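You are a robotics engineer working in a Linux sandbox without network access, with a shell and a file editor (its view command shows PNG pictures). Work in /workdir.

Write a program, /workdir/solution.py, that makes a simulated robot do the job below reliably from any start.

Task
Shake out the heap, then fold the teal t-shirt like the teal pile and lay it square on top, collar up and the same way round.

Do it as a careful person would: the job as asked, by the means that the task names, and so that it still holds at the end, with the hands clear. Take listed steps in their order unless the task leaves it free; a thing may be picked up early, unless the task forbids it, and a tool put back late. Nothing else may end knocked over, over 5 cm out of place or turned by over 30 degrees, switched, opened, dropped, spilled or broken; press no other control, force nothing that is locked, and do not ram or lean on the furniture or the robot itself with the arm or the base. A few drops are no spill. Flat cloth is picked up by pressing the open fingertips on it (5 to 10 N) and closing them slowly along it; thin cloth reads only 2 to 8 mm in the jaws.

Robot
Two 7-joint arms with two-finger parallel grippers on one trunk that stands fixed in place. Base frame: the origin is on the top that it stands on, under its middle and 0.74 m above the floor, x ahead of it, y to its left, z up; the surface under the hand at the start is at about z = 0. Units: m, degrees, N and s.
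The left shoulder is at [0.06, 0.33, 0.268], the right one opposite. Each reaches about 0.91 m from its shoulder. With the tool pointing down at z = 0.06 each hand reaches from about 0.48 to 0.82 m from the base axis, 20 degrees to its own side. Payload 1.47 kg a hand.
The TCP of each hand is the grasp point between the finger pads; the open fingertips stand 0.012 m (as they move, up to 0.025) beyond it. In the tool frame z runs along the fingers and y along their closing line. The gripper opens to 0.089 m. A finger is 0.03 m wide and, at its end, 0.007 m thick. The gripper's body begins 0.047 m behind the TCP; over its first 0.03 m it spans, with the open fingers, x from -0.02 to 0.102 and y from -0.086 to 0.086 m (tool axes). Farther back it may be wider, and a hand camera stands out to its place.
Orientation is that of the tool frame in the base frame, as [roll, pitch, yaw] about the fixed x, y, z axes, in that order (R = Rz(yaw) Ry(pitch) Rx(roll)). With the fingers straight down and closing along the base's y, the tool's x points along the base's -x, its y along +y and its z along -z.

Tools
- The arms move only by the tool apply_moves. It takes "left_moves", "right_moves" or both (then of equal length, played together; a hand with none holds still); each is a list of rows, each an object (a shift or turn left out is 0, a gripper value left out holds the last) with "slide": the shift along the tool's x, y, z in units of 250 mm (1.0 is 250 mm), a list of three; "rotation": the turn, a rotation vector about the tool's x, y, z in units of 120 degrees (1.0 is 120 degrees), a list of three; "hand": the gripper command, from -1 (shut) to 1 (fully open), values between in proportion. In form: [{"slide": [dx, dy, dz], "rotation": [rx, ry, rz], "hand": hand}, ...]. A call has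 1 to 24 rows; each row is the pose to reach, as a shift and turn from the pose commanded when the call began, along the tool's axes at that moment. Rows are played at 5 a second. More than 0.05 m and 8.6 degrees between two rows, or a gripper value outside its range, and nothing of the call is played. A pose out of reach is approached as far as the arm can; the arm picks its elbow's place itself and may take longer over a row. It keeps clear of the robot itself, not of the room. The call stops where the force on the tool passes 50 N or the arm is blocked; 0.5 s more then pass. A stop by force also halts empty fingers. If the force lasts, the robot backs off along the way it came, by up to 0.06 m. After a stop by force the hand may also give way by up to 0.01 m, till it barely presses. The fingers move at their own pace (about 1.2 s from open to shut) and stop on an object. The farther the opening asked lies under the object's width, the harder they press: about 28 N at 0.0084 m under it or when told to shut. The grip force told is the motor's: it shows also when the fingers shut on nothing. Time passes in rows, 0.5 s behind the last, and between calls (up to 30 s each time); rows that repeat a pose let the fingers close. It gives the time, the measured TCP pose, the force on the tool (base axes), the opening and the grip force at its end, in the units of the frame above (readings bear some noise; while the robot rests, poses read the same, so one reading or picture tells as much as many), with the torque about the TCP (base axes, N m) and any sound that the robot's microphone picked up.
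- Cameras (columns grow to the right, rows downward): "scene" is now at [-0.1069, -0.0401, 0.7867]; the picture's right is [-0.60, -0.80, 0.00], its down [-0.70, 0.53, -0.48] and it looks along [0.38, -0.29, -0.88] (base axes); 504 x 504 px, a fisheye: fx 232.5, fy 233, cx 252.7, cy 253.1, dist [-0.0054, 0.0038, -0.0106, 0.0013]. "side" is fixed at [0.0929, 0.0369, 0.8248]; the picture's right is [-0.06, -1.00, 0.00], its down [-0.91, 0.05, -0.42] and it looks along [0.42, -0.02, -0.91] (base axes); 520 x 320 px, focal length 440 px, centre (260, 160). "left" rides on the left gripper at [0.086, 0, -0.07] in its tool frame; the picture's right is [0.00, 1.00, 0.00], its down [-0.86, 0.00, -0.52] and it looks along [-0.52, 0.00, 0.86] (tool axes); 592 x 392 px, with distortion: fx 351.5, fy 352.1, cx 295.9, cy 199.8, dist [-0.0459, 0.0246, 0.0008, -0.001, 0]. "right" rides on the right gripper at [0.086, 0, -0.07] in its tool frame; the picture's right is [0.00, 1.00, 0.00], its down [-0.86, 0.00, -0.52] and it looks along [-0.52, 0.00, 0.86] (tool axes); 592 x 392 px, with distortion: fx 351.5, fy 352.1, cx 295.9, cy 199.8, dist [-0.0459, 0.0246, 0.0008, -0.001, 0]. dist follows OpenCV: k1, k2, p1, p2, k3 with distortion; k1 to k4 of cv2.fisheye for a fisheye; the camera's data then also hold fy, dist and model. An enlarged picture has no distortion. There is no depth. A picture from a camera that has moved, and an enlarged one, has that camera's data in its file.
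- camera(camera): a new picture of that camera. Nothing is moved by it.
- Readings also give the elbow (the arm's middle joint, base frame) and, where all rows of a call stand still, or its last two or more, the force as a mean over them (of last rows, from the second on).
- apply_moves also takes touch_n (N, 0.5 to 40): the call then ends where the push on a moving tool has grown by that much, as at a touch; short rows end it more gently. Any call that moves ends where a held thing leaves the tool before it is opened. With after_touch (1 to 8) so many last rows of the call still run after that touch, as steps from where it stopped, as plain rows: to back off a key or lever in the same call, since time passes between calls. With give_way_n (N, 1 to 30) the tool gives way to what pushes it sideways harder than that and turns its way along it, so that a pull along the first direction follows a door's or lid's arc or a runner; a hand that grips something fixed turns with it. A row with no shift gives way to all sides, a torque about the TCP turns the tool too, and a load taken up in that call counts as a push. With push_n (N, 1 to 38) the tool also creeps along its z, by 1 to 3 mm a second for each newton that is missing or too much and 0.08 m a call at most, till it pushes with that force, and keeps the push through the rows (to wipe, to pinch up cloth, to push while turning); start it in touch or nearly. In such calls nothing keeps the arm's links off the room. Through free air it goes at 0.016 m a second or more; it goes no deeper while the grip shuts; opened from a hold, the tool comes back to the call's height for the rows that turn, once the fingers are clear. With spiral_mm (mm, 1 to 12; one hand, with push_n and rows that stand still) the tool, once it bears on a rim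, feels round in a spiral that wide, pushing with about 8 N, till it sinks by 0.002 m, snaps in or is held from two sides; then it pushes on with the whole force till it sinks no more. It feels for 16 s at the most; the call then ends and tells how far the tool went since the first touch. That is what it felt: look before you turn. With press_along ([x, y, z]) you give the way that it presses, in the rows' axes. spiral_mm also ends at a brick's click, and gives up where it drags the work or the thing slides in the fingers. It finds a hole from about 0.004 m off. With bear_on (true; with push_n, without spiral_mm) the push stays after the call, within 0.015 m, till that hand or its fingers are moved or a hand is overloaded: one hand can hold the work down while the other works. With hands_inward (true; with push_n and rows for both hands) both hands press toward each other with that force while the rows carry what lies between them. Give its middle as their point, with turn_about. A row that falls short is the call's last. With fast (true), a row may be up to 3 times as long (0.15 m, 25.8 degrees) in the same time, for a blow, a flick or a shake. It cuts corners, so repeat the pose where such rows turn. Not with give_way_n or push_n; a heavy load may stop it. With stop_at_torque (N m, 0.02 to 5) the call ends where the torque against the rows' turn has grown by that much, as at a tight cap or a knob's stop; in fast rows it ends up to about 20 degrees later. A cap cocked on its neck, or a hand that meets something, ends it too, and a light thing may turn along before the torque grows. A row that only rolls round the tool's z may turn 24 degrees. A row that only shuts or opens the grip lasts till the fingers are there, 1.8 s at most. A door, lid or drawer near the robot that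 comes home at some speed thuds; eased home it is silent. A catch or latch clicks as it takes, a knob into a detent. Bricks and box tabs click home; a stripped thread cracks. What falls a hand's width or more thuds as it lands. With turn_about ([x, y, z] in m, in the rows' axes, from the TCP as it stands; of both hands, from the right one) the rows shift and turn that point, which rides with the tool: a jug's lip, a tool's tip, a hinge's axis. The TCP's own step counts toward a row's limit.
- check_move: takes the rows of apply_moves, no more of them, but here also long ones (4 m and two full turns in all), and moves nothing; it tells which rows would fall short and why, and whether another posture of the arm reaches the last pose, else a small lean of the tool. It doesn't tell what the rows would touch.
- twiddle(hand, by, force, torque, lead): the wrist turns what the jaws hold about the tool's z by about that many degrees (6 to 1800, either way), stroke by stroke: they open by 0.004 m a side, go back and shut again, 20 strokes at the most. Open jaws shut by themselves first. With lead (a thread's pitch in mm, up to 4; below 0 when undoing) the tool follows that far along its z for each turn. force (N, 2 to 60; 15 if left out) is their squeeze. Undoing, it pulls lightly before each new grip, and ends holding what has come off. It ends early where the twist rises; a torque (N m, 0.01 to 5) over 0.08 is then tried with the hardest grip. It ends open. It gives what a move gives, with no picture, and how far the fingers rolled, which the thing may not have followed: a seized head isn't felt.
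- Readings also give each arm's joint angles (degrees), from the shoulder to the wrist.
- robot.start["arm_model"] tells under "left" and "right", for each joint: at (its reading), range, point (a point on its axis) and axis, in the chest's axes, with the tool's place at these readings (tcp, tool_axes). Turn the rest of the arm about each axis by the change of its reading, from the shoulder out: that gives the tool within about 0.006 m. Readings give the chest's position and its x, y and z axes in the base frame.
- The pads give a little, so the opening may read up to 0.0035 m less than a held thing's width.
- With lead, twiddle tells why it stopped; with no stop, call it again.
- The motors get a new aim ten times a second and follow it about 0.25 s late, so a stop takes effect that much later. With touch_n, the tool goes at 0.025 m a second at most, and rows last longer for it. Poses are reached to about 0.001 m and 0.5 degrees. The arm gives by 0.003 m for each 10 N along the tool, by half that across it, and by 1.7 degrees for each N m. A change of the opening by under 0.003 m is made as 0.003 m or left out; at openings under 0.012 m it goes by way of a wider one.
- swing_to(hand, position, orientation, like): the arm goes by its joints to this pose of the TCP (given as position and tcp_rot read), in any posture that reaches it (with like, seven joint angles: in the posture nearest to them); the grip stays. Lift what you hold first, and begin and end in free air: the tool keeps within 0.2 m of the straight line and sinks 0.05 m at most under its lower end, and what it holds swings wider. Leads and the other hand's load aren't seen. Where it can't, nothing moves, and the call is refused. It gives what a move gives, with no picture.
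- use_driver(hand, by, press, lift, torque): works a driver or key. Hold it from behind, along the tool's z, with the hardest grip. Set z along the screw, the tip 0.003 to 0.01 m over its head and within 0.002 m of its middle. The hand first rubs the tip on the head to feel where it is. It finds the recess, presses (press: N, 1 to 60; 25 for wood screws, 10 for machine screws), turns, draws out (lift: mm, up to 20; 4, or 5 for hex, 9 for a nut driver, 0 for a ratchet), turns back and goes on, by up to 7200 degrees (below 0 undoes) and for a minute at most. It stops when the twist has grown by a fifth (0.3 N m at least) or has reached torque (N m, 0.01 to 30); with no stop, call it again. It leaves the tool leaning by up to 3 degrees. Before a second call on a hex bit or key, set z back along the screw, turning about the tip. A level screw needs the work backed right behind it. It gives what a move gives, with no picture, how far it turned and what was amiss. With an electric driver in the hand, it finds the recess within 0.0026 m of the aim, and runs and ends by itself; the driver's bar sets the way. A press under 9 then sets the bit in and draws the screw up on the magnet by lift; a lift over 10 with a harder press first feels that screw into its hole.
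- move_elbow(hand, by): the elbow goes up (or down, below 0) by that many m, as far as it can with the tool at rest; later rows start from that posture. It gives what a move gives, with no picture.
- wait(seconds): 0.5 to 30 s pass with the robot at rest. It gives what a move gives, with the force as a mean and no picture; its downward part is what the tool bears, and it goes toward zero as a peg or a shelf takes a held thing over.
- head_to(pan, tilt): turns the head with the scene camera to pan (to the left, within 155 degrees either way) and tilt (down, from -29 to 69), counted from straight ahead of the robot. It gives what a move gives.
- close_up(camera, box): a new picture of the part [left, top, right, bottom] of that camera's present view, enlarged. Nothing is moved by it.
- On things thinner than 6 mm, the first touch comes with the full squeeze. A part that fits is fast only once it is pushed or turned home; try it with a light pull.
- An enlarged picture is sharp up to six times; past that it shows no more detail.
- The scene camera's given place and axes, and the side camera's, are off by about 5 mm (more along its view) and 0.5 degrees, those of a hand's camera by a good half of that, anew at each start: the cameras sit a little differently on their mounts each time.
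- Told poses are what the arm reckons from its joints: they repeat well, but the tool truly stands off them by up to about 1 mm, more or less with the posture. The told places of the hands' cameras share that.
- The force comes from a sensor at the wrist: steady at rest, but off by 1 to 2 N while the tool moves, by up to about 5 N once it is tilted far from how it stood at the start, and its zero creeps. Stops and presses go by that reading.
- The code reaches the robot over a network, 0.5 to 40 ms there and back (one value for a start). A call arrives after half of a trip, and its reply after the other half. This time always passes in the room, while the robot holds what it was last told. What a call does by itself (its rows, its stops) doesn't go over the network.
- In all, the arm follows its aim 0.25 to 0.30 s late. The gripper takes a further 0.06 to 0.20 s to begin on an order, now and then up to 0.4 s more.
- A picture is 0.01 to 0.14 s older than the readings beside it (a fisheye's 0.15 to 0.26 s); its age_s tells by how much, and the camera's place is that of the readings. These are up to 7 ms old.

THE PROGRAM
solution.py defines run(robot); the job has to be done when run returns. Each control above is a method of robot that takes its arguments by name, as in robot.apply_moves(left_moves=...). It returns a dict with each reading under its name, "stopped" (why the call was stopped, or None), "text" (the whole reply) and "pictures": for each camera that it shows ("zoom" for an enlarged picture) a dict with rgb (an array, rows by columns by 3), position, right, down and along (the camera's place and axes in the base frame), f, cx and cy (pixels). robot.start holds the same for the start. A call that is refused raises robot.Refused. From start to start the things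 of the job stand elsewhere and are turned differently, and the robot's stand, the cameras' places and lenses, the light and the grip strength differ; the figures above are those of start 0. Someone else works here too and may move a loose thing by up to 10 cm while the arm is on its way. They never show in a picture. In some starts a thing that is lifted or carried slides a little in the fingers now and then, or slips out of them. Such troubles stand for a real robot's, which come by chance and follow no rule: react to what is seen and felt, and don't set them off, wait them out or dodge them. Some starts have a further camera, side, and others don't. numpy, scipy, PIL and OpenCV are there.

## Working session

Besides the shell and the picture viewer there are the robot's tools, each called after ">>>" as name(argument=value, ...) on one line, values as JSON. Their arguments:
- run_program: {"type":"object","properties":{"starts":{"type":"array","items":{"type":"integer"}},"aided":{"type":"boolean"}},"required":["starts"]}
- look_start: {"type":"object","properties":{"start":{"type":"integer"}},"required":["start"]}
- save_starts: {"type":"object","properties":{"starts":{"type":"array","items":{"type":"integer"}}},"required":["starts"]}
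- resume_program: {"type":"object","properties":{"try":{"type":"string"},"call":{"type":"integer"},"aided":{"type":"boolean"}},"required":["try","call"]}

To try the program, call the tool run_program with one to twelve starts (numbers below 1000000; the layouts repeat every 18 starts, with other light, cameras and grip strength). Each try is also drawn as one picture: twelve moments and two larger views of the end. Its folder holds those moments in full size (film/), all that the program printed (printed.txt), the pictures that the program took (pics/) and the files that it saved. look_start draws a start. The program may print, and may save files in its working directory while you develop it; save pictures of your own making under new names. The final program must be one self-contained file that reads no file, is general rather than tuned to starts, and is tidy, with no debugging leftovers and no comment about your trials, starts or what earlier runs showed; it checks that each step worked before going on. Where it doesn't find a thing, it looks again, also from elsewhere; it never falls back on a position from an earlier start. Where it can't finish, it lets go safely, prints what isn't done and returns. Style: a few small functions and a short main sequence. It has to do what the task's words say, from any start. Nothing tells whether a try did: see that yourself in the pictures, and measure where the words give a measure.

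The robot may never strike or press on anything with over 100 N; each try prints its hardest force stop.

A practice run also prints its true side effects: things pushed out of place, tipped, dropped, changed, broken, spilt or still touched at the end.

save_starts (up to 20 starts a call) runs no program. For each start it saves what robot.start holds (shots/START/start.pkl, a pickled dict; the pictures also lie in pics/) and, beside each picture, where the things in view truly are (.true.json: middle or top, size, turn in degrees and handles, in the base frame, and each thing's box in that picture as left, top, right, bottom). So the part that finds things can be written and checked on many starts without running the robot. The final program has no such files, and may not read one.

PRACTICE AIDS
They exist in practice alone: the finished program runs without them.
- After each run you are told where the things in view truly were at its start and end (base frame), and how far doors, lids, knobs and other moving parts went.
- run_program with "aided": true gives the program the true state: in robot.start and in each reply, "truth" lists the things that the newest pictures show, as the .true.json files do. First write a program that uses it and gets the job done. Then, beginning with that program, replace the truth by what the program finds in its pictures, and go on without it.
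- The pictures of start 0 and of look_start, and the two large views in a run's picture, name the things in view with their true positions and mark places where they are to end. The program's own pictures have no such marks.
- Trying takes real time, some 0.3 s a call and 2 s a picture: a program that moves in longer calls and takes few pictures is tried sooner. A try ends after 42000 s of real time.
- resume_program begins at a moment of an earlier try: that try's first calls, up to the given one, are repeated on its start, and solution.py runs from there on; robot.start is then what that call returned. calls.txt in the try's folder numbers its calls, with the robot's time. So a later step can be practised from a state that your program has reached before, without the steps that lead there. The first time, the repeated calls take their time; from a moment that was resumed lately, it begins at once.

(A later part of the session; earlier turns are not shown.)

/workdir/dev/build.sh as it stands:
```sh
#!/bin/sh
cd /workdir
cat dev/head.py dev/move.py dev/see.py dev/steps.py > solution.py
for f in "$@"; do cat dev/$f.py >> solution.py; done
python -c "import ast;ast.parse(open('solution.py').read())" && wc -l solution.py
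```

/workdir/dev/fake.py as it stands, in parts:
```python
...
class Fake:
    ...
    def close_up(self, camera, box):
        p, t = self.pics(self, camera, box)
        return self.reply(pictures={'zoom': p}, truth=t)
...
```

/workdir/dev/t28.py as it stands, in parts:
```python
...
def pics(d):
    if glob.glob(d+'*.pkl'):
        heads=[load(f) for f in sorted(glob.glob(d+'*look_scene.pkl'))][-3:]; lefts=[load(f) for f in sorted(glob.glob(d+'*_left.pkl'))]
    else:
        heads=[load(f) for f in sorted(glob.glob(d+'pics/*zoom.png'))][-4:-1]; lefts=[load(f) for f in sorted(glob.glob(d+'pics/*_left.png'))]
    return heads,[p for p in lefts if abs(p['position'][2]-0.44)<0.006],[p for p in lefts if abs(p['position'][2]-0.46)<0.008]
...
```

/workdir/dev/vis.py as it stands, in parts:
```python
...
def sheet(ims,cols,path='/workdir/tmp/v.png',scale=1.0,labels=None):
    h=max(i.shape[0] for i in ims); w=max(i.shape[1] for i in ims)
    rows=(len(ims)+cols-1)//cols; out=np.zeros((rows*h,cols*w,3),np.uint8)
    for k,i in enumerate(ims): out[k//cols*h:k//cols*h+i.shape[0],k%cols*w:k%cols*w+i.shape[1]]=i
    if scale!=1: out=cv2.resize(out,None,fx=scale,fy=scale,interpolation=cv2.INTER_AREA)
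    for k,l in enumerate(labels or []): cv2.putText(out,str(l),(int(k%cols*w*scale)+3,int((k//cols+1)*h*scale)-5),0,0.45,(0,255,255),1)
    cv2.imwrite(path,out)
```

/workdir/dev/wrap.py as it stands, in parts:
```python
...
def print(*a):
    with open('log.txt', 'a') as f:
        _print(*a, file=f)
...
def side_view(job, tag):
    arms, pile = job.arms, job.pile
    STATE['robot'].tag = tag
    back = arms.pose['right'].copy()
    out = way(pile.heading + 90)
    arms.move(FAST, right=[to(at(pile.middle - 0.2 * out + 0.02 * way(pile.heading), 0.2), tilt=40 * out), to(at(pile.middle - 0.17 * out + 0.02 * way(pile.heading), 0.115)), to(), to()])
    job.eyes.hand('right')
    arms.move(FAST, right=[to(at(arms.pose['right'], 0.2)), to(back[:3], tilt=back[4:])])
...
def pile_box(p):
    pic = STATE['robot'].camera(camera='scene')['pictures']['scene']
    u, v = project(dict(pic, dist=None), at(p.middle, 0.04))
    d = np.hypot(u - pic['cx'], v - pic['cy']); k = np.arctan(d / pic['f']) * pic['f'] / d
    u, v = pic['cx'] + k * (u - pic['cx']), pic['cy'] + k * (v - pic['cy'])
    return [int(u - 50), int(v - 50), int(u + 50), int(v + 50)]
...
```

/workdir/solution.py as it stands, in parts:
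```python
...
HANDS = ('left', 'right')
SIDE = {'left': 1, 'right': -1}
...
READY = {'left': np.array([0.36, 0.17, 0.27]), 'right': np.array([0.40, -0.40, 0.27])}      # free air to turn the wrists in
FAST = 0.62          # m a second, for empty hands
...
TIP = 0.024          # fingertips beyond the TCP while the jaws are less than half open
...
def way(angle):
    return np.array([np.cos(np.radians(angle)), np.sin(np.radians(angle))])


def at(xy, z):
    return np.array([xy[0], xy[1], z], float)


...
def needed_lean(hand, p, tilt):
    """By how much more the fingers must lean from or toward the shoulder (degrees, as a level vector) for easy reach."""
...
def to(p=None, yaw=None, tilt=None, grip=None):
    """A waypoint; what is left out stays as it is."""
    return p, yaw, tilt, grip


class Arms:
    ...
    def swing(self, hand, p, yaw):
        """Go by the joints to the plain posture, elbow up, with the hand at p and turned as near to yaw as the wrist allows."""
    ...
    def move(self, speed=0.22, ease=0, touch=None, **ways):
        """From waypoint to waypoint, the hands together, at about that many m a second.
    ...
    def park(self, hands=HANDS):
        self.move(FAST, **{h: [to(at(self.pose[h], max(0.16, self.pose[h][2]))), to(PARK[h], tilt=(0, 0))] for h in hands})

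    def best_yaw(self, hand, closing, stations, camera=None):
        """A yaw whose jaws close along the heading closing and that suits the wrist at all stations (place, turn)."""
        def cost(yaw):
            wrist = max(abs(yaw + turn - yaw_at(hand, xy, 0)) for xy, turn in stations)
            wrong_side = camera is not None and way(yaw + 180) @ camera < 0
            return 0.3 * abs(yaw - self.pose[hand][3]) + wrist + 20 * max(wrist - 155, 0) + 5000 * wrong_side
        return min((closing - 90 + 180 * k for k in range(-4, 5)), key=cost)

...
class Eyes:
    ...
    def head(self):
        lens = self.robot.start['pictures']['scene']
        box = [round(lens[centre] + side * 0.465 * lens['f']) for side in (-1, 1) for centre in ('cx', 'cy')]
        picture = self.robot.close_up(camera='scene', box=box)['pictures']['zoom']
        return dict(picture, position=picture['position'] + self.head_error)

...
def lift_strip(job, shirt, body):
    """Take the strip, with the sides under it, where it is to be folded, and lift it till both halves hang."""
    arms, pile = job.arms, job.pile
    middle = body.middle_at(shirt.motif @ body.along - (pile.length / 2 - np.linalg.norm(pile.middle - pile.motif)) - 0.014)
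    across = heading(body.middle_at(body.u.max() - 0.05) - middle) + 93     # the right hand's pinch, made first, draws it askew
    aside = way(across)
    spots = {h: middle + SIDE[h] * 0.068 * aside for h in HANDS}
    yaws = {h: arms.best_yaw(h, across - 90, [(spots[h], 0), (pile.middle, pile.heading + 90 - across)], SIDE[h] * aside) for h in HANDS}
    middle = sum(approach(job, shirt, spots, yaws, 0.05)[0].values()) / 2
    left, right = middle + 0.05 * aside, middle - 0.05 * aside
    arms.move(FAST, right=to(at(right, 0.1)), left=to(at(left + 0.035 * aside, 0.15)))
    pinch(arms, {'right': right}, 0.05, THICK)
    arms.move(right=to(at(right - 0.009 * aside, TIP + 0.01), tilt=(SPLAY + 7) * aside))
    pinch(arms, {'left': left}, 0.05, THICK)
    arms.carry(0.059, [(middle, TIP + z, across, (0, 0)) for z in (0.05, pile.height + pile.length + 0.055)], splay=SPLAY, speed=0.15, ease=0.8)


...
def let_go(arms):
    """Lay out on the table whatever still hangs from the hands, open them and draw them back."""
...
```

View /workdir/tmp/v.png

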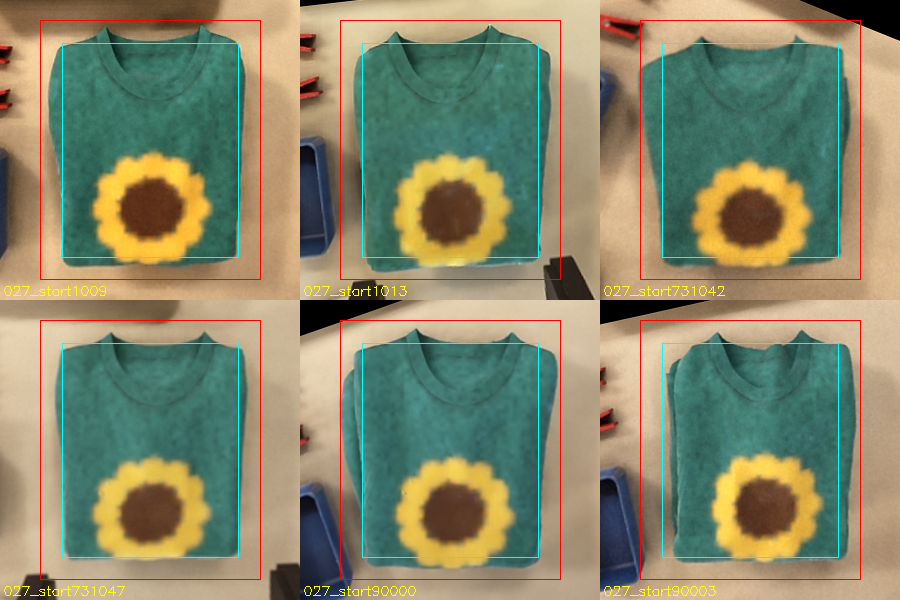

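```bash
cd /workdir; sed -i "s/heads=\[load(f) for f in sorted(glob.glob(d+'\*look_scene.pkl'))\]\[-3:\]/heads=[load(f) for f in sorted(glob.glob(d+'*look_scene.pkl'))][2:5]/" dev/t28.py; python dev/t28.py 019 020 025 027 && echo OK
```

```text
019_start26       one +76 +79 | strip sh +79/-85 mid +81/-83 fold +85/-78 gap 103 hem +92/-81 | final sh +87/-101 mid +86/-98 fold +81/-83 gap 93 off +112 +7 turn +1.1
019_start29       one +86 +77 | strip sh +89/-90 mid +90/-87 fold +89/-80 gap 100 hem +99/-79 | final sh +104/-94 mid +102/-93 fold +88/-82 gap 92 off +109 +4 turn +1.7
019_start39       one +80 +78 | strip sh +89/-84 mid +90/-82 fold +88/-78 gap 102 hem +93/-81 | final sh +104/-90 mid +101/-91 fold +84/-82 gap 97 off +110 +5 turn +1.8
019_start40       one +79 +82 | strip sh +83/-93 mid +86/-85 fold +91/-67 gap 103 hem +107/-49 | final sh +94/-100 mid +93/-98 fold +86/-69 gap 96 off +115 +1 turn +2.1
019_start50       one +77 +76 | strip sh +79/-87 mid +80/-84 fold +85/-80 gap 100 hem +99/-74 | final sh +91/-108 mid +91/-106 fold +80/-86 gap 84 off +119 +9 turn +1.0
019_start53       one +84 +77 | strip sh +86/-95 mid +86/-90 fold +87/-82 gap 103 hem +94/-79 | final sh +105/-85 mid +100/-86 fold +78/-91 gap 85 off +106 +4 turn -0.4
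020_start33       one +80 +76 | strip sh +90/-90 mid +91/-85 fold +90/-79 gap 101 hem +97/-75 | final sh +95/-90 mid +94/-91 fold +85/-79 gap 91 off +109 -1 turn +0.7
020_start34       one +83 +77 | strip sh +85/-89 mid +85/-85 fold +85/-79 gap 102 hem +83/-74 | final sh +99/-90 mid +97/-88 fold +79/-80 gap 86 off +108 +7 turn +2.1
020_start36       one +83 +79 | strip sh +90/-94 mid +91/-90 fold +91/-84 gap 100 hem +100/-78 | final sh +103/-102 mid +100/-100 fold +91/-87 gap 93 off +114 +7 turn +2.2
020_start37       one +84 +74 | strip sh +89/-89 mid +88/-86 fold +91/-81 gap 103 hem +90/-81 | final sh +97/-94 mid +96/-96 fold +84/-83 gap 91 off +114 +8 turn +2.6
020_start38       one +75 +72 | strip sh +79/-86 mid +81/-83 fold +84/-80 gap 104 hem +90/-84 | final sh +86/-108 mid +86/-106 fold +77/-94 gap 92 off +121 +22 turn +3.1
020_start49       one +85 +79 | strip sh +89/-90 mid +89/-86 fold +90/-83 gap 101 hem +92/-79 | final sh +96/-89 mid +96/-89 fold +88/-83 gap 88 off +113 -2 turn +0.0
025_start44       one +80 +75 | strip sh +80/-90 mid +81/-85 fold +85/-78 gap 99 hem +91/-73 | final sh +98/-91 mid +92/-91 fold +80/-86 gap 91 off +111 +3 turn +1.4
025_start57       one +85 +78 | strip sh +89/-96 mid +88/-92 fold +88/-85 gap 102 hem +93/-80 | final sh +101/-99 mid +102/-99 fold +93/-88 gap 90 off +117 +3 turn +1.9
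025_start65       one +79 +74 | strip sh +80/-92 mid +82/-88 fold +85/-79 gap 102 hem +99/-74 | final sh +96/-103 mid +100/-101 fold +88/-84 gap 99 off +114 +10 turn +3.3
027_start1009     one +79 +73 | strip sh +86/-83 mid +88/-83 fold +86/-79 gap 105 hem +90/-78 | final sh +101/-91 mid +101/-90 fold +87/-85 gap 98 off +121 -3 turn -0.9
027_start1013     one +78 +77 | strip sh +82/-91 mid +84/-88 fold +87/-77 gap 104 hem +92/-78 | final sh +92/-104 mid +91/-103 fold +85/-88 gap 96 off +118 +6 turn +2.1
027_start731042   one +84 +77 | strip sh +86/-93 mid +87/-92 fold +88/-80 gap 105 hem +93/-77 | final sh +112/-96 mid +107/-96 fold +88/-87 gap 99 off +108 -2 turn -0.4
027_start731047   one +79 +74 | strip sh +84/-89 mid +85/-87 fold +86/-83 gap 104 hem +91/-83 | final sh +100/-89 mid +98/-88 fold +84/-88 gap 94 off +113 -9 turn -2.8
027_start90000    one +83 +76 | strip sh +90/-91 mid +90/-86 fold +89/-79 gap 104 hem +99/-79 | final sh +116/-95 mid +118/-90 fold +89/-86 gap 97 off +115 -12 turn -2.9
027_start90003    one +81 +80 | strip sh +85/-90 mid +86/-87 fold +87/-82 gap 100 hem +92/-78 | final sh +93/-92 mid +92/-93 fold +93/-81 gap 86 off +115 -9 turn +1.9
[81, 77, 85, -90, 86, -86, 87, -80, 102, 94, -77, 99, -96, 97, -95, 85, -84, 92, 113, 3, 1]
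[3, 2, 4, 3, 4, 3, 2, 3, 2, 5, 7, 7, 6, 7, 6, 5, 5, 5, 4, 7, 2]
pile itself sh +90/-90 mid +93/-89 fold +94/-82 gap 93 off 104
OK
```

View /workdir/tmp/v.png

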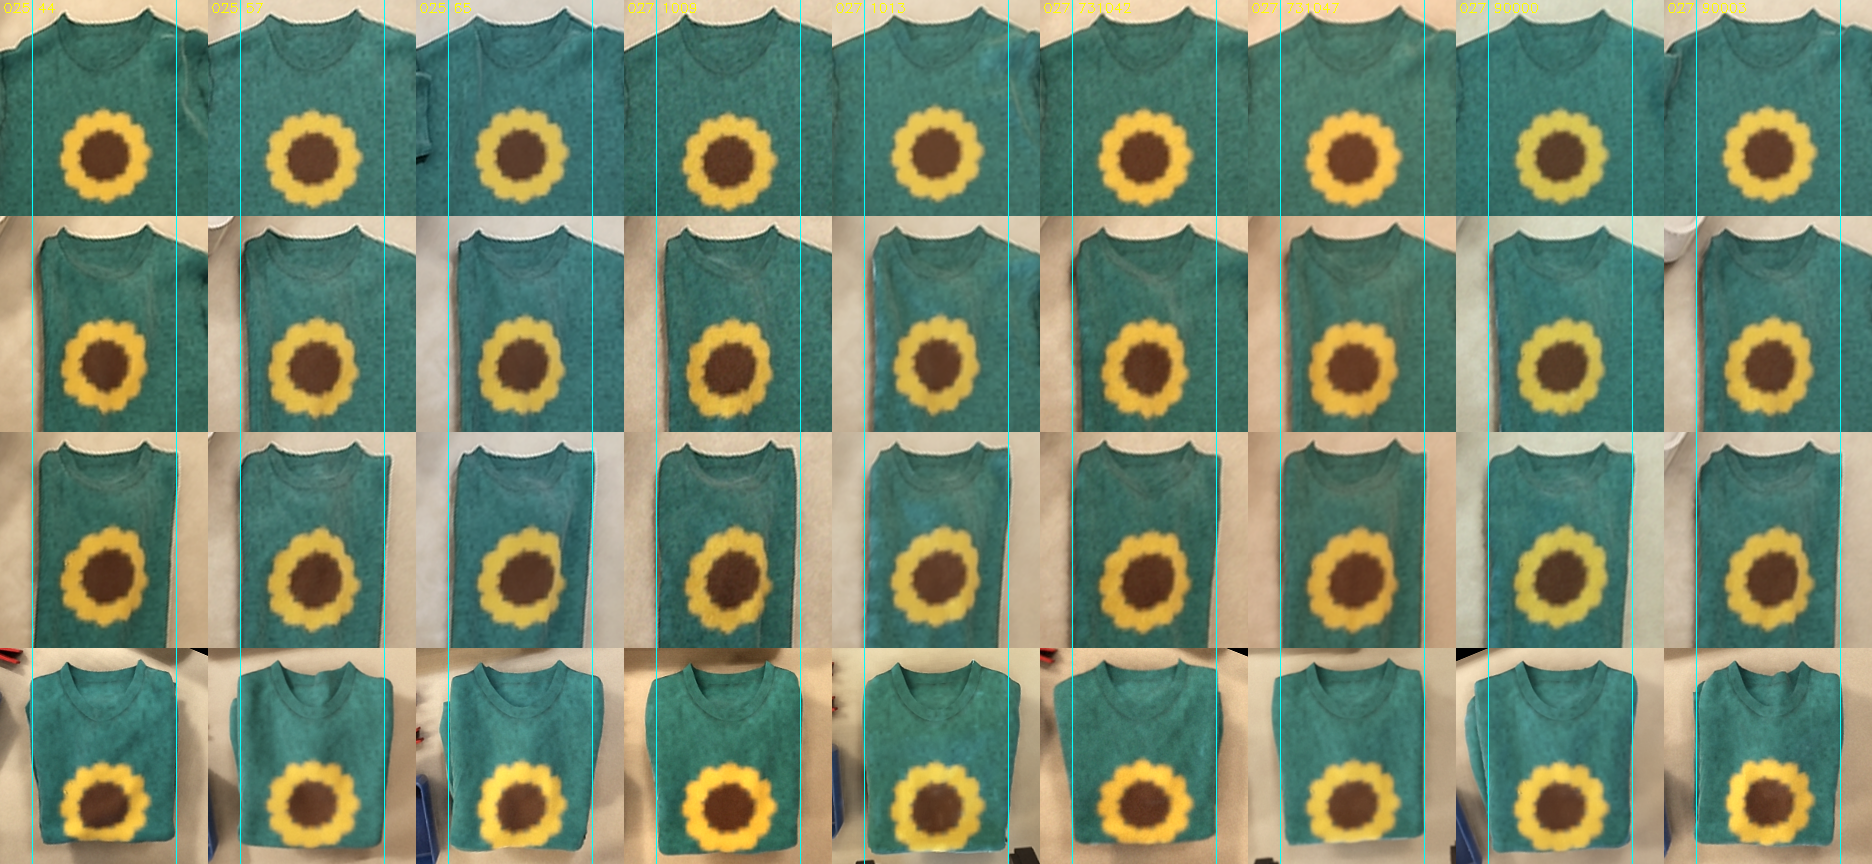

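```bash
cd /workdir; python - <<'E'
import cv2,glob,numpy as np,sys
sys.path.insert(0,'dev'); import vis
ims=[];lab=[]
for d in sorted(glob.glob('runs/027*/')):
    f=sorted(glob.glob(d+'pics/*zoom.png'))[-1]; im=cv2.imread(f); h=im.shape[0]
    im=np.clip(im*min(2.5,190/np.percentile(im,90)),0,255).astype(np.uint8)
    ims.append(cv2.resize(im[int(.25*h):int(.85*h),:int(.6*h)],(450,450),interpolation=cv2.INTER_CUBIC)); lab.append(d[5:])
vis.sheet(ims,3,labels=lab)
E
ls runs/027_start90000/film; tail -32 runs/027_start90000/calls.txt | cut -c1-60 | tr '\n' ';'
```

```text
00_0s.png
01_12s.png
02_24s.png
03_47s.png
04_60s.png
05_72s.png
06_85s.png
07_99s.png
08_113s.png
09_136s.png
10_154s.png
11_166s.png
72 116.4 s apply_moves;73 118.7 s apply_moves;74 119.6 s apply_moves;75 122.4 s apply_moves;76 122.4 s close_up;77 125.7 s swing_to;78 128.5 s swing_to;79 130.1 s apply_moves;80 130.1 s camera;81 130.1 s camera;82 131.1 s apply_moves;83 132.0 s apply_moves;84 132.9 s apply_moves;85 136.3 s apply_moves;86 137.2 s apply_moves;87 138.3 s apply_moves;88 139.3 s apply_moves;89 142.6 s apply_moves;90 146.0 s apply_moves;91 149.4 s apply_moves;92 149.4 s close_up;93 152.7 s apply_moves;94 154.3 s apply_moves;95 155.1 s apply_moves;96 156.3 s apply_moves;97 158.2 s apply_moves;98 160.1 s apply_moves;99 162.2 s apply_moves;100 164.1 s swing_to;101 165.3 s apply_moves;102 165.3 s camera;103 166.4 s apply_moves;
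```

View /workdir/tmp/v.png

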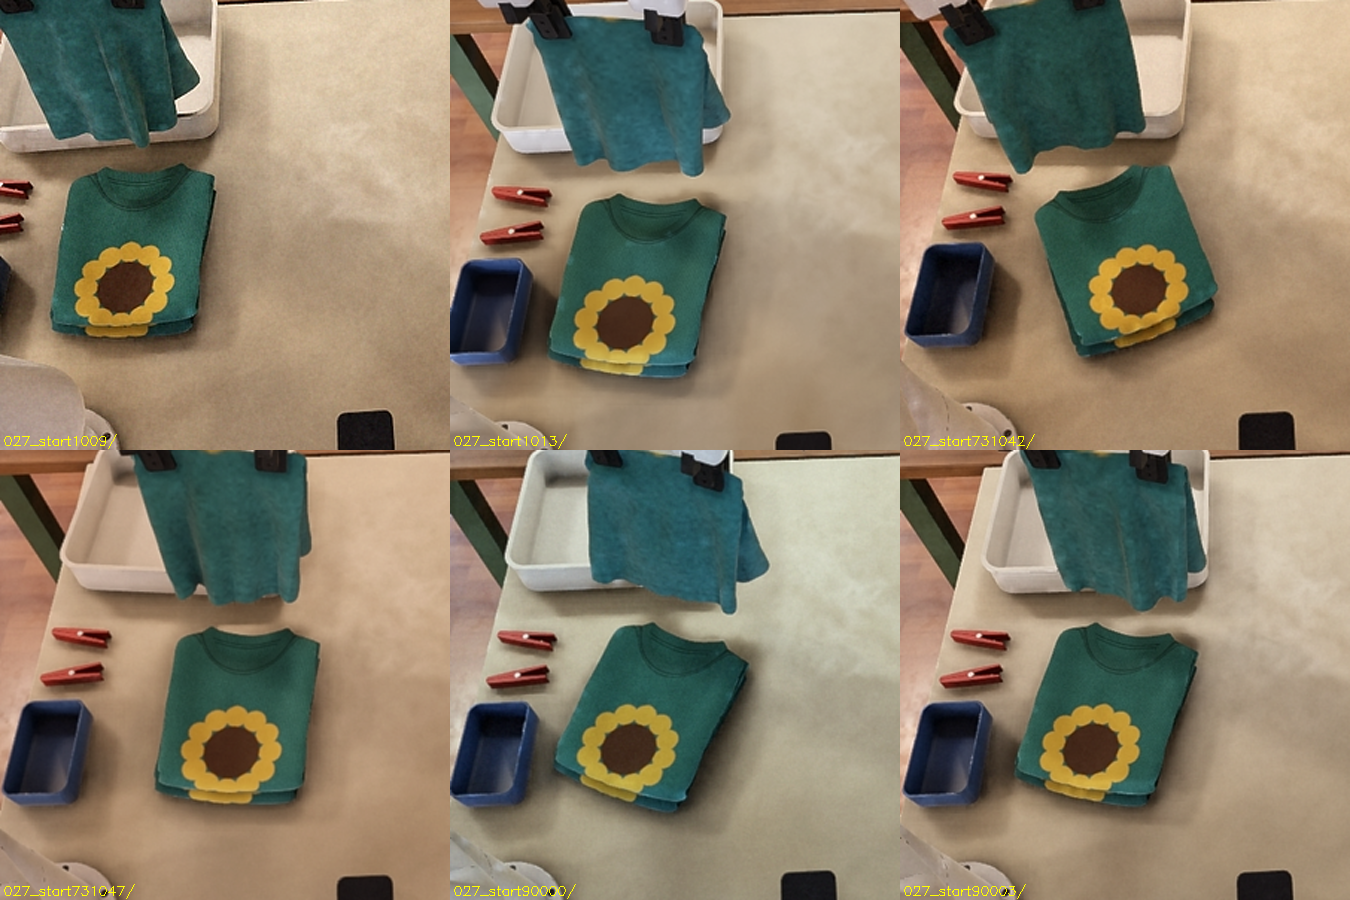

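```bash
cd /workdir; cat > dev/var.py <<'E'

VAR = {0: dict(skew=4), 3: dict(skew=-4), 8: dict(skew=0), 1: dict(skew=-3), 5: dict(skew=3), 13: dict(skew=0)}
E
cat > dev/pat.py <<'E'

def square_up(job, variant):
    arms, pile = job.arms, job.pile
    out = {h: SIDE[h] * way(pile.heading + 90) for h in HANDS}
    lean = 10

    def beside(h, along, face, z):
        """The hand with the face of its fingertips that far from the pile's middle line."""
        p = at(pile.middle + along * way(pile.heading) + (face + 0.007) * out[h], TIP + pile.height + z)
        tilt = -lean * out[h]
        tilt = tilt + needed_lean(h, p, tilt)
        return to(p - at(TIP * np.radians(tilt), 0), yaws[h], tilt, 0)

    yaws = {h: arms.best_yaw(h, pile.heading + 90, [(pile.middle + 0.11 * out[h], 0)]) for h in HANDS}
    print('yaws', yaws, {h: arms.pose[h][3] for h in HANDS})
    wide, half = pile.width / 2 + 0.04, pile.width / 2
    arms.move(FAST, **{h: [to(at(arms.pose[h], max(0.2, arms.pose[h][2]))), beside(h, 0.07, wide + 0.02, 0.13), beside(h, 0.07, wide, 0.06), to()] for h in HANDS})
    for along in (0.07, 0.03):
        if variant == 1:
            path = [(wide, -0.006), (half + 0.007, -0.006)]
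        else:
            path = [(wide - 0.015, -0.006), (half + 0.012, -0.006), (half + 0.007, 0.01), (half - 0.004, 0.01)]
        arms.move(0.08, **{h: [beside(h, along, v, z) for v, z in path] + [to()] for h in HANDS})
        job.eyes.head()
        arms.move(0.08, **{h: [beside(h, along, half + 0.025, path[-1][1])] for h in HANDS})
    arms.move(0.25, **{h: [beside(h, 0.03, wide, 0.13)] for h in HANDS})

def faults(job):
    for variant in (1, 2):
        STATE['robot'].tag = 'before%d' % variant; print('== before', variant)
        print(_faults(job))
        STATE['robot'].close_up(camera='scene', box=pile_box(job.pile))
        STATE['robot'].tag = 'pat%d' % variant; print('== pat', variant)
        try:
            for h in HANDS: job.arms.swing(h, READY[h], 180 * SIDE[h])
            square_up(job, variant)
        except Trouble as t:
            print('Trying pat:', t); let_go(job.arms)
    job.arms.park(['left'])
    job.arms.move(FAST, right=to(at(job.pile.middle - 0.15 * way(job.pile.heading + 90), 0.22), job.arms.best_yaw('right', job.pile.heading, [(job.pile.middle, 0)], -way(job.pile.heading + 90)), (0, 0)))
    side_view(job, 'peek'); STATE['robot'].tag = 'stack_faults'; print('== stack_faults')
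    return _faults(job)
E
dev/build.sh var wrap pat; sed -i "s/ - middle) + 93 / - middle) + 93 + P.get('skew', 0) /" solution.py; grep -c "P.get('skew'" solution.py; python dev/smoke.py 2>&1 | grep -v END | tail; grep -A22 "== pat 1" tmp/smoke/log.txt | cut -c1-190 | head -30; cat dev/fake.py | head -50
```

```text
969 solution.py
1
The shirt lies folded on the pile.

208.99999999999994 148
The shirt lies folded on the pile.
The shirt lies folded on the pile.

212.15 149
== pat 1
 #110 swing t=166.1 real=2 | [0.36, 0.17, 0.27] w=0.0890 F=[0, 0, 0] [40, -12, -14, 121, -3, 71, -152] | [0.33, -0.54, 0.3] w=0.0050 F=[0, 0, 0] [78, -36, -45, 124, -25, 84, -139] 
 #111 swing t=168.1 real=2 | [0.36, 0.17, 0.27] w=0.0890 F=[0, 0, 0] [40, -12, -14, 121, -3, 71, -152] | [0.4, -0.4, 0.27] w=0.0050 F=[0, 0, 0] [78, -36, -45, 124, -25, 84, -139] 
yaws {'left': np.float64(167.6192398071289), 'right': np.float64(-192.3807601928711)} {'left': np.float64(180.0), 'right': np.float64(-180.0)}
 #112 apply fast t=170.0 real=2 | [0.399, 0.3, 0.122] w=0.0050 F=[0, 0, 0] [40, -12, -14, 121, -3, 71, -152] | [0.339, 0.03, 0.122] w=0.0050 F=[0, 0, 0] [78, -36, -45, 124, -25, 84, -139] 
 #113 apply t=172.4 real=2 | [0.392, 0.268, 0.056] w=0.0050 F=[0, 0, 0] [40, -12, -14, 121, -3, 71, -152] | [0.346, 0.062, 0.056] w=0.0050 F=[0, 0, 0] [78, -36, -45, 124, -25, 84, -139] 
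 #115 apply t=173.3 real=2 | [0.395, 0.285, 0.056] w=0.0050 F=[0, 0, 0] [40, -12, -14, 121, -3, 71, -152] | [0.343, 0.045, 0.056] w=0.0050 F=[0, 0, 0] [78, -36, -45, 124, -25, 84, -139] 
 #116 apply t=175.3 real=2 | [0.352, 0.276, 0.056] w=0.0050 F=[0, 0, 0] [40, -12, -14, 121, -3, 71, -152] | [0.307, 0.071, 0.056] w=0.0050 F=[0, 0, 0] [78, -36, -45, 124, -25, 84, -139] 
 #118 apply t=176.2 real=2 | [0.356, 0.294, 0.056] w=0.0050 F=[0, 0, 0] [40, -12, -14, 121, -3, 71, -152] | [0.303, 0.053, 0.056] w=0.0050 F=[0, 0, 0] [78, -36, -45, 124, -25, 84, -139] 
 #119 apply fast t=177.4 real=2 | [0.36, 0.309, 0.192] w=0.0050 F=[0, 0, 0] [40, -12, -14, 121, -3, 71, -152] | [0.3, 0.039, 0.192] w=0.0050 F=[0, 0, 0] [78, -36, -45, 124, -25, 84, -139] 
== before 2
 #120 apply fast t=179.1 real=2 | [0.36, 0.309, 0.192] w=0.0050 F=[0, 0, 0] [40, -12, -14, 121, -3, 71, -152] | [0.33, -0.54, 0.3] w=0.0050 F=[0, 0, 0] [78, -36, -45, 124, -25, 84, -139] 
 #121 swing t=181.1 real=2 | [0.36, 0.17, 0.27] w=0.0050 F=[0, 0, 0] [40, -12, -14, 121, -3, 71, -152] | [0.33, -0.54, 0.3] w=0.0050 F=[0, 0, 0] [78, -36, -45, 124, -25, 84, -139] 
 #122 apply fast t=182.3 real=2 | [0.335, 0.18, 0.379] w=0.0890 F=[0, 0, 0] [40, -12, -14, 121, -3, 71, -152] | [0.33, -0.54, 0.3] w=0.0050 F=[0, 0, 0] [78, -36, -45, 124, -25, 84, -139] 
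 #124 apply fast t=183.6 real=2 | [0.33, 0.42, 0.3] w=0.0890 F=[0, 0, 0] [40, -12, -14, 121, -3, 71, -152] | [0.33, -0.54, 0.3] w=0.0050 F=[0, 0, 0] [78, -36, -45, 124, -25, 84, -139] 
[]
== pat 2
 #127 swing t=185.6 real=2 | [0.36, 0.17, 0.27] w=0.0890 F=[0, 0, 0] [40, -12, -14, 121, -3, 71, -152] | [0.33, -0.54, 0.3] w=0.0050 F=[0, 0, 0] [78, -36, -45, 124, -25, 84, -139] 
 #128 swing t=187.6 real=2 | [0.36, 0.17, 0.27] w=0.0890 F=[0, 0, 0] [40, -12, -14, 121, -3, 71, -152] | [0.4, -0.4, 0.27] w=0.0050 F=[0, 0, 0] [78, -36, -45, 124, -25, 84, -139] 
yaws {'left': np.float64(167.6192398071289), 'right': np.float64(-192.3807601928711)} {'left': np.float64(180.0), 'right': np.float64(-180.0)}
 #129 apply fast t=189.6 real=2 | [0.399, 0.3, 0.122] w=0.0050 F=[0, 0, 0] [40, -12, -14, 121, -3, 71, -152] | [0.339, 0.03, 0.122] w=0.0050 F=[0, 0, 0] [78, -36, -45, 124, -25, 84, -139] 
 #130 apply t=192.1 real=2 | [0.389, 0.257, 0.072] w=0.0050 F=[0, 0, 0] [40, -12, -14, 121, -3, 71, -152] | [0.349, 0.073, 0.072] w=0.0050 F=[0, 0, 0] [78, -36, -45, 124, -25, 84, -139] 
 #132 apply t=193.1 real=2 | [0.395, 0.285, 0.072] w=0.0050 F=[0, 0, 0] [40, -12, -14, 121, -3, 71, -152] | [0.343, 0.045, 0.072] w=0.0050 F=[0, 0, 0] [78, -36, -45, 124, -25, 84, -139] 
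--
== pat 1
 #111 swing t=169.3 real=4 | [0.36, 0.17, 0.27] w=0.0890 F=[0, 0, 0] [40, -12, -14, 121, -3, 71, -152] | [0.33, -0.54, 0.3] w=0.0050 F=[0, 0, 0] [78, -36, -45, 124, -25, 84, -139] 
 #112 swing t=171.3 real=4 | [0.36, 0.17, 0.27] w=0.0890 F=[0, 0, 0] [40, -12, -14, 121, -3, 71, -152] | [0.4, -0.4, 0.27] w=0.0050 F=[0, 0, 0] [78, -36, -45, 124, -25, 84, -139] 
yaws {'left': np.float64(167.6192398071289), 'right': np.float64(-192.3807601928711)} {'left': np.float64(180.0), 'right': np.float64(-180.0)}
 #113 apply fast t=173.2 real=4 | [0.399, 0.3, 0.122] w=0.0050 F=[0, 0, 0] [40, -12, -14, 121, -3, 71, -152] | [0.339, 0.03, 0.122] w=0.0050 F=[0, 0, 0] [78, -36, -45, 124, -25, 84, -139] 
 #114 apply t=175.6 real=4 | [0.392, 0.268, 0.056] w=0.0050 F=[0, 0, 0] [40, -12, -14, 121, -3, 71, -152] | [0.346, 0.062, 0.056] w=0.0050 F=[0, 0, 0] [78, -36, -45, 124, -25, 84, -139] 
"""Kinematics-free stand-in for the robot: checks row limits and reach, and catches plain bugs."""
import pickle, numpy as np, copy
from scipy.spatial.transform import Rotation as Rot
class Refused(Exception): pass
class Fake:
    Refused = Refused
    def __init__(self, sid, pics=None):
        self.start = pickle.load(open(f'/workdir/shots/{sid}/start.pkl', 'rb'))
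        import json
        self.start['truth'] = json.load(open(f'/workdir/shots/{sid}/pics/000_scene.true.json'))['things']
        self.r = {k: v for k, v in self.start.items() if k not in ('pictures', 'arm_model')}
        self.pics = pics or (lambda self, cam, box: (self.start['pictures']['scene'], self.start['truth']))
        self.calls = 0
    def reply(self, **kw):
        self.calls += 1
        return dict(copy.deepcopy(self.r), **kw)
    def head_to(self, pan, tilt):
        self.r['time'] += 1.5
        return self.reply(pictures={})
    def swing_to(self, hand, position, orientation, like=None):
        self.r[hand + '_position'] = list(position); self.r[hand + '_tcp_rot'] = list(orientation); self.r['time'] += 2
        return self.reply(pictures={})
    def wait(self, seconds):
        self.r['time'] += seconds
        return self.reply(pictures={})
    def close_up(self, camera, box):
        p, t = self.pics(self, camera, box)
        return self.reply(pictures={'zoom': p}, truth=t)
    def camera(self, camera):
        p, t = self.pics(self, camera, None)
        return self.reply(pictures={camera: p}, truth=t)
    def apply_moves(self, left_moves=None, right_moves=None, fast=False, **kw):
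        assert not (left_moves and right_moves) or len(left_moves) == len(right_moves)
        for h, rows in (('left', left_moves), ('right', right_moves)):
            if not rows: continue
            assert 1 <= len(rows) <= 24
            p0 = np.array(self.r[h + '_position']); r0 = Rot.from_euler('xyz', self.r[h + '_tcp_rot'], degrees=True)
            lp, lr = p0, r0
            for i, row in enumerate(rows):
                p = p0 + r0.apply(np.array(row.get('slide',[0,0,0])) * 0.25); r = r0 * Rot.from_rotvec(np.array(row.get('rotation',[0,0,0])) * 120, degrees=True)
                d, a = np.linalg.norm(p - lp), np.degrees((lr.inv() * r).magnitude())
                if d > 0.05 * (3 if fast else 1) or a > 8.6 * (3 if fast else 1): raise Refused(f'{h} row {i}: {d:.3f} {a:.1f}')
                if 'hand' in row: self.r[h + '_gripper_width'] = max(0.005, (row['hand'] + 1) * 0.0445); self.r['time'] += 0.3 * (d < 1e-3)
                lp, lr = p, r
            if 'push_n' in kw or 'touch_n' in kw: lp = np.array([lp[0], lp[1], max(0.028, lp[2] - 0.02)])
            self.r[h + '_position'] = lp.tolist(); self.r[h + '_tcp_rot'] = lr.as_euler('xyz', degrees=True).tolist()
        self.r['time'] += 0.55 + 0.2 * len(left_moves or right_moves)
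        return self.reply(pictures={})
```

```bash
cd /workdir && ls && ls dev tmp | head -100 && cat dev/build.sh && wc -l solution.py dev/*.py | tail -50
```

```text
dev
pics
runs
shots
solution.py
start0
tmp
dev:
base.py
build.sh
dbg.py
e1.py
e2.py
e3.py
e4.py
e5.py
e6.py
fake.py
head.py
look.py
mkvar.py
motion.py
move.py
pat.py
see.py
sheet.py
show.py
smoke.py
steps.py
t1.py
t10.py
t11.py
t12.py
t13.py
t14.py
t15.py
t16.py
t2.py
t20.py
t21.py
t22.py
t23.py
t24.py
t25.py
t26.py
t27.py
t28.py
t3.py
t4.py
t5.py
t6.py
t7.py
t8.py
t9.py
tops.py
var.py
vis.py
wrap.py

tmp:
a.png
a_head.pkl
a_left.pkl
a_right.pkl
a_wide.pkl
b.png
b_pile1.pkl
b_pile2.pkl
c_heap.pkl
c_heap2.pkl
d_left.pkl
d_right.pkl
fake
log.txt
move_017.py
s20_halved.png
s21_lifted.png
s22_done.png
s23_hang1.png
s24_laid1.png
s25_hang2.png
s26_laid2.png
s27_spread.png
s28_sleeve.png
s29_sleeve.png
s30_hems.png
s31_strip.png
s32_halved.png
s33_lifted.png
s34_done.png
s35_hang1.png
s36_laid1.png
s37_hang2.png
s38_laid2.png
s39_hems.png
s40_sleeve.png
s41_sleeve.png
s42_strip.png
s43_halved.png
s44_lifted.png
s45_done.png
s46_hang1.png
s47_laid1.png
s48_hang2.png
s49_laid2.png
s50_sleeve.png
s51_sleeve.png
#!/bin/sh
cd /workdir
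cat dev/head.py dev/move.py dev/see.py dev/steps.py > solution.py
for f in "$@"; do cat dev/$f.py >> solution.py; done
python -c "import ast;ast.parse(open('solution.py').read())" && wc -l solution.py
   137 dev/base.py
    39 dev/dbg.py
    26 dev/e1.py
    18 dev/e2.py
    74 dev/e3.py
    60 dev/e4.py
   196 dev/e5.py
   187 dev/e6.py
    48 dev/fake.py
    25 dev/head.py
    37 dev/look.py
     6 dev/mkvar.py
   161 dev/motion.py
   201 dev/move.py
    42 dev/pat.py
   182 dev/see.py
    14 dev/sheet.py
    15 dev/show.py
    20 dev/smoke.py
   379 dev/steps.py
    13 dev/t1.py
    21 dev/t10.py
    16 dev/t11.py
    27 dev/t12.py
    36 dev/t13.py
    38 dev/t14.py
    16 dev/t15.py
    20 dev/t16.py
    13 dev/t2.py
    29 dev/t20.py
    26 dev/t21.py
    14 dev/t22.py
    13 dev/t23.py
    14 dev/t24.py
    19 dev/t25.py
     4 dev/t26.py
    14 dev/t27.py
    45 dev/t28.py
    21 dev/t3.py
    19 dev/t4.py
    24 dev/t5.py
    12 dev/t6.py
    22 dev/t7.py
     5 dev/t8.py
    23 dev/t9.py
    18 dev/tops.py
     2 dev/var.py
    35 dev/vis.py
   138 dev/wrap.py
  3533 total
```

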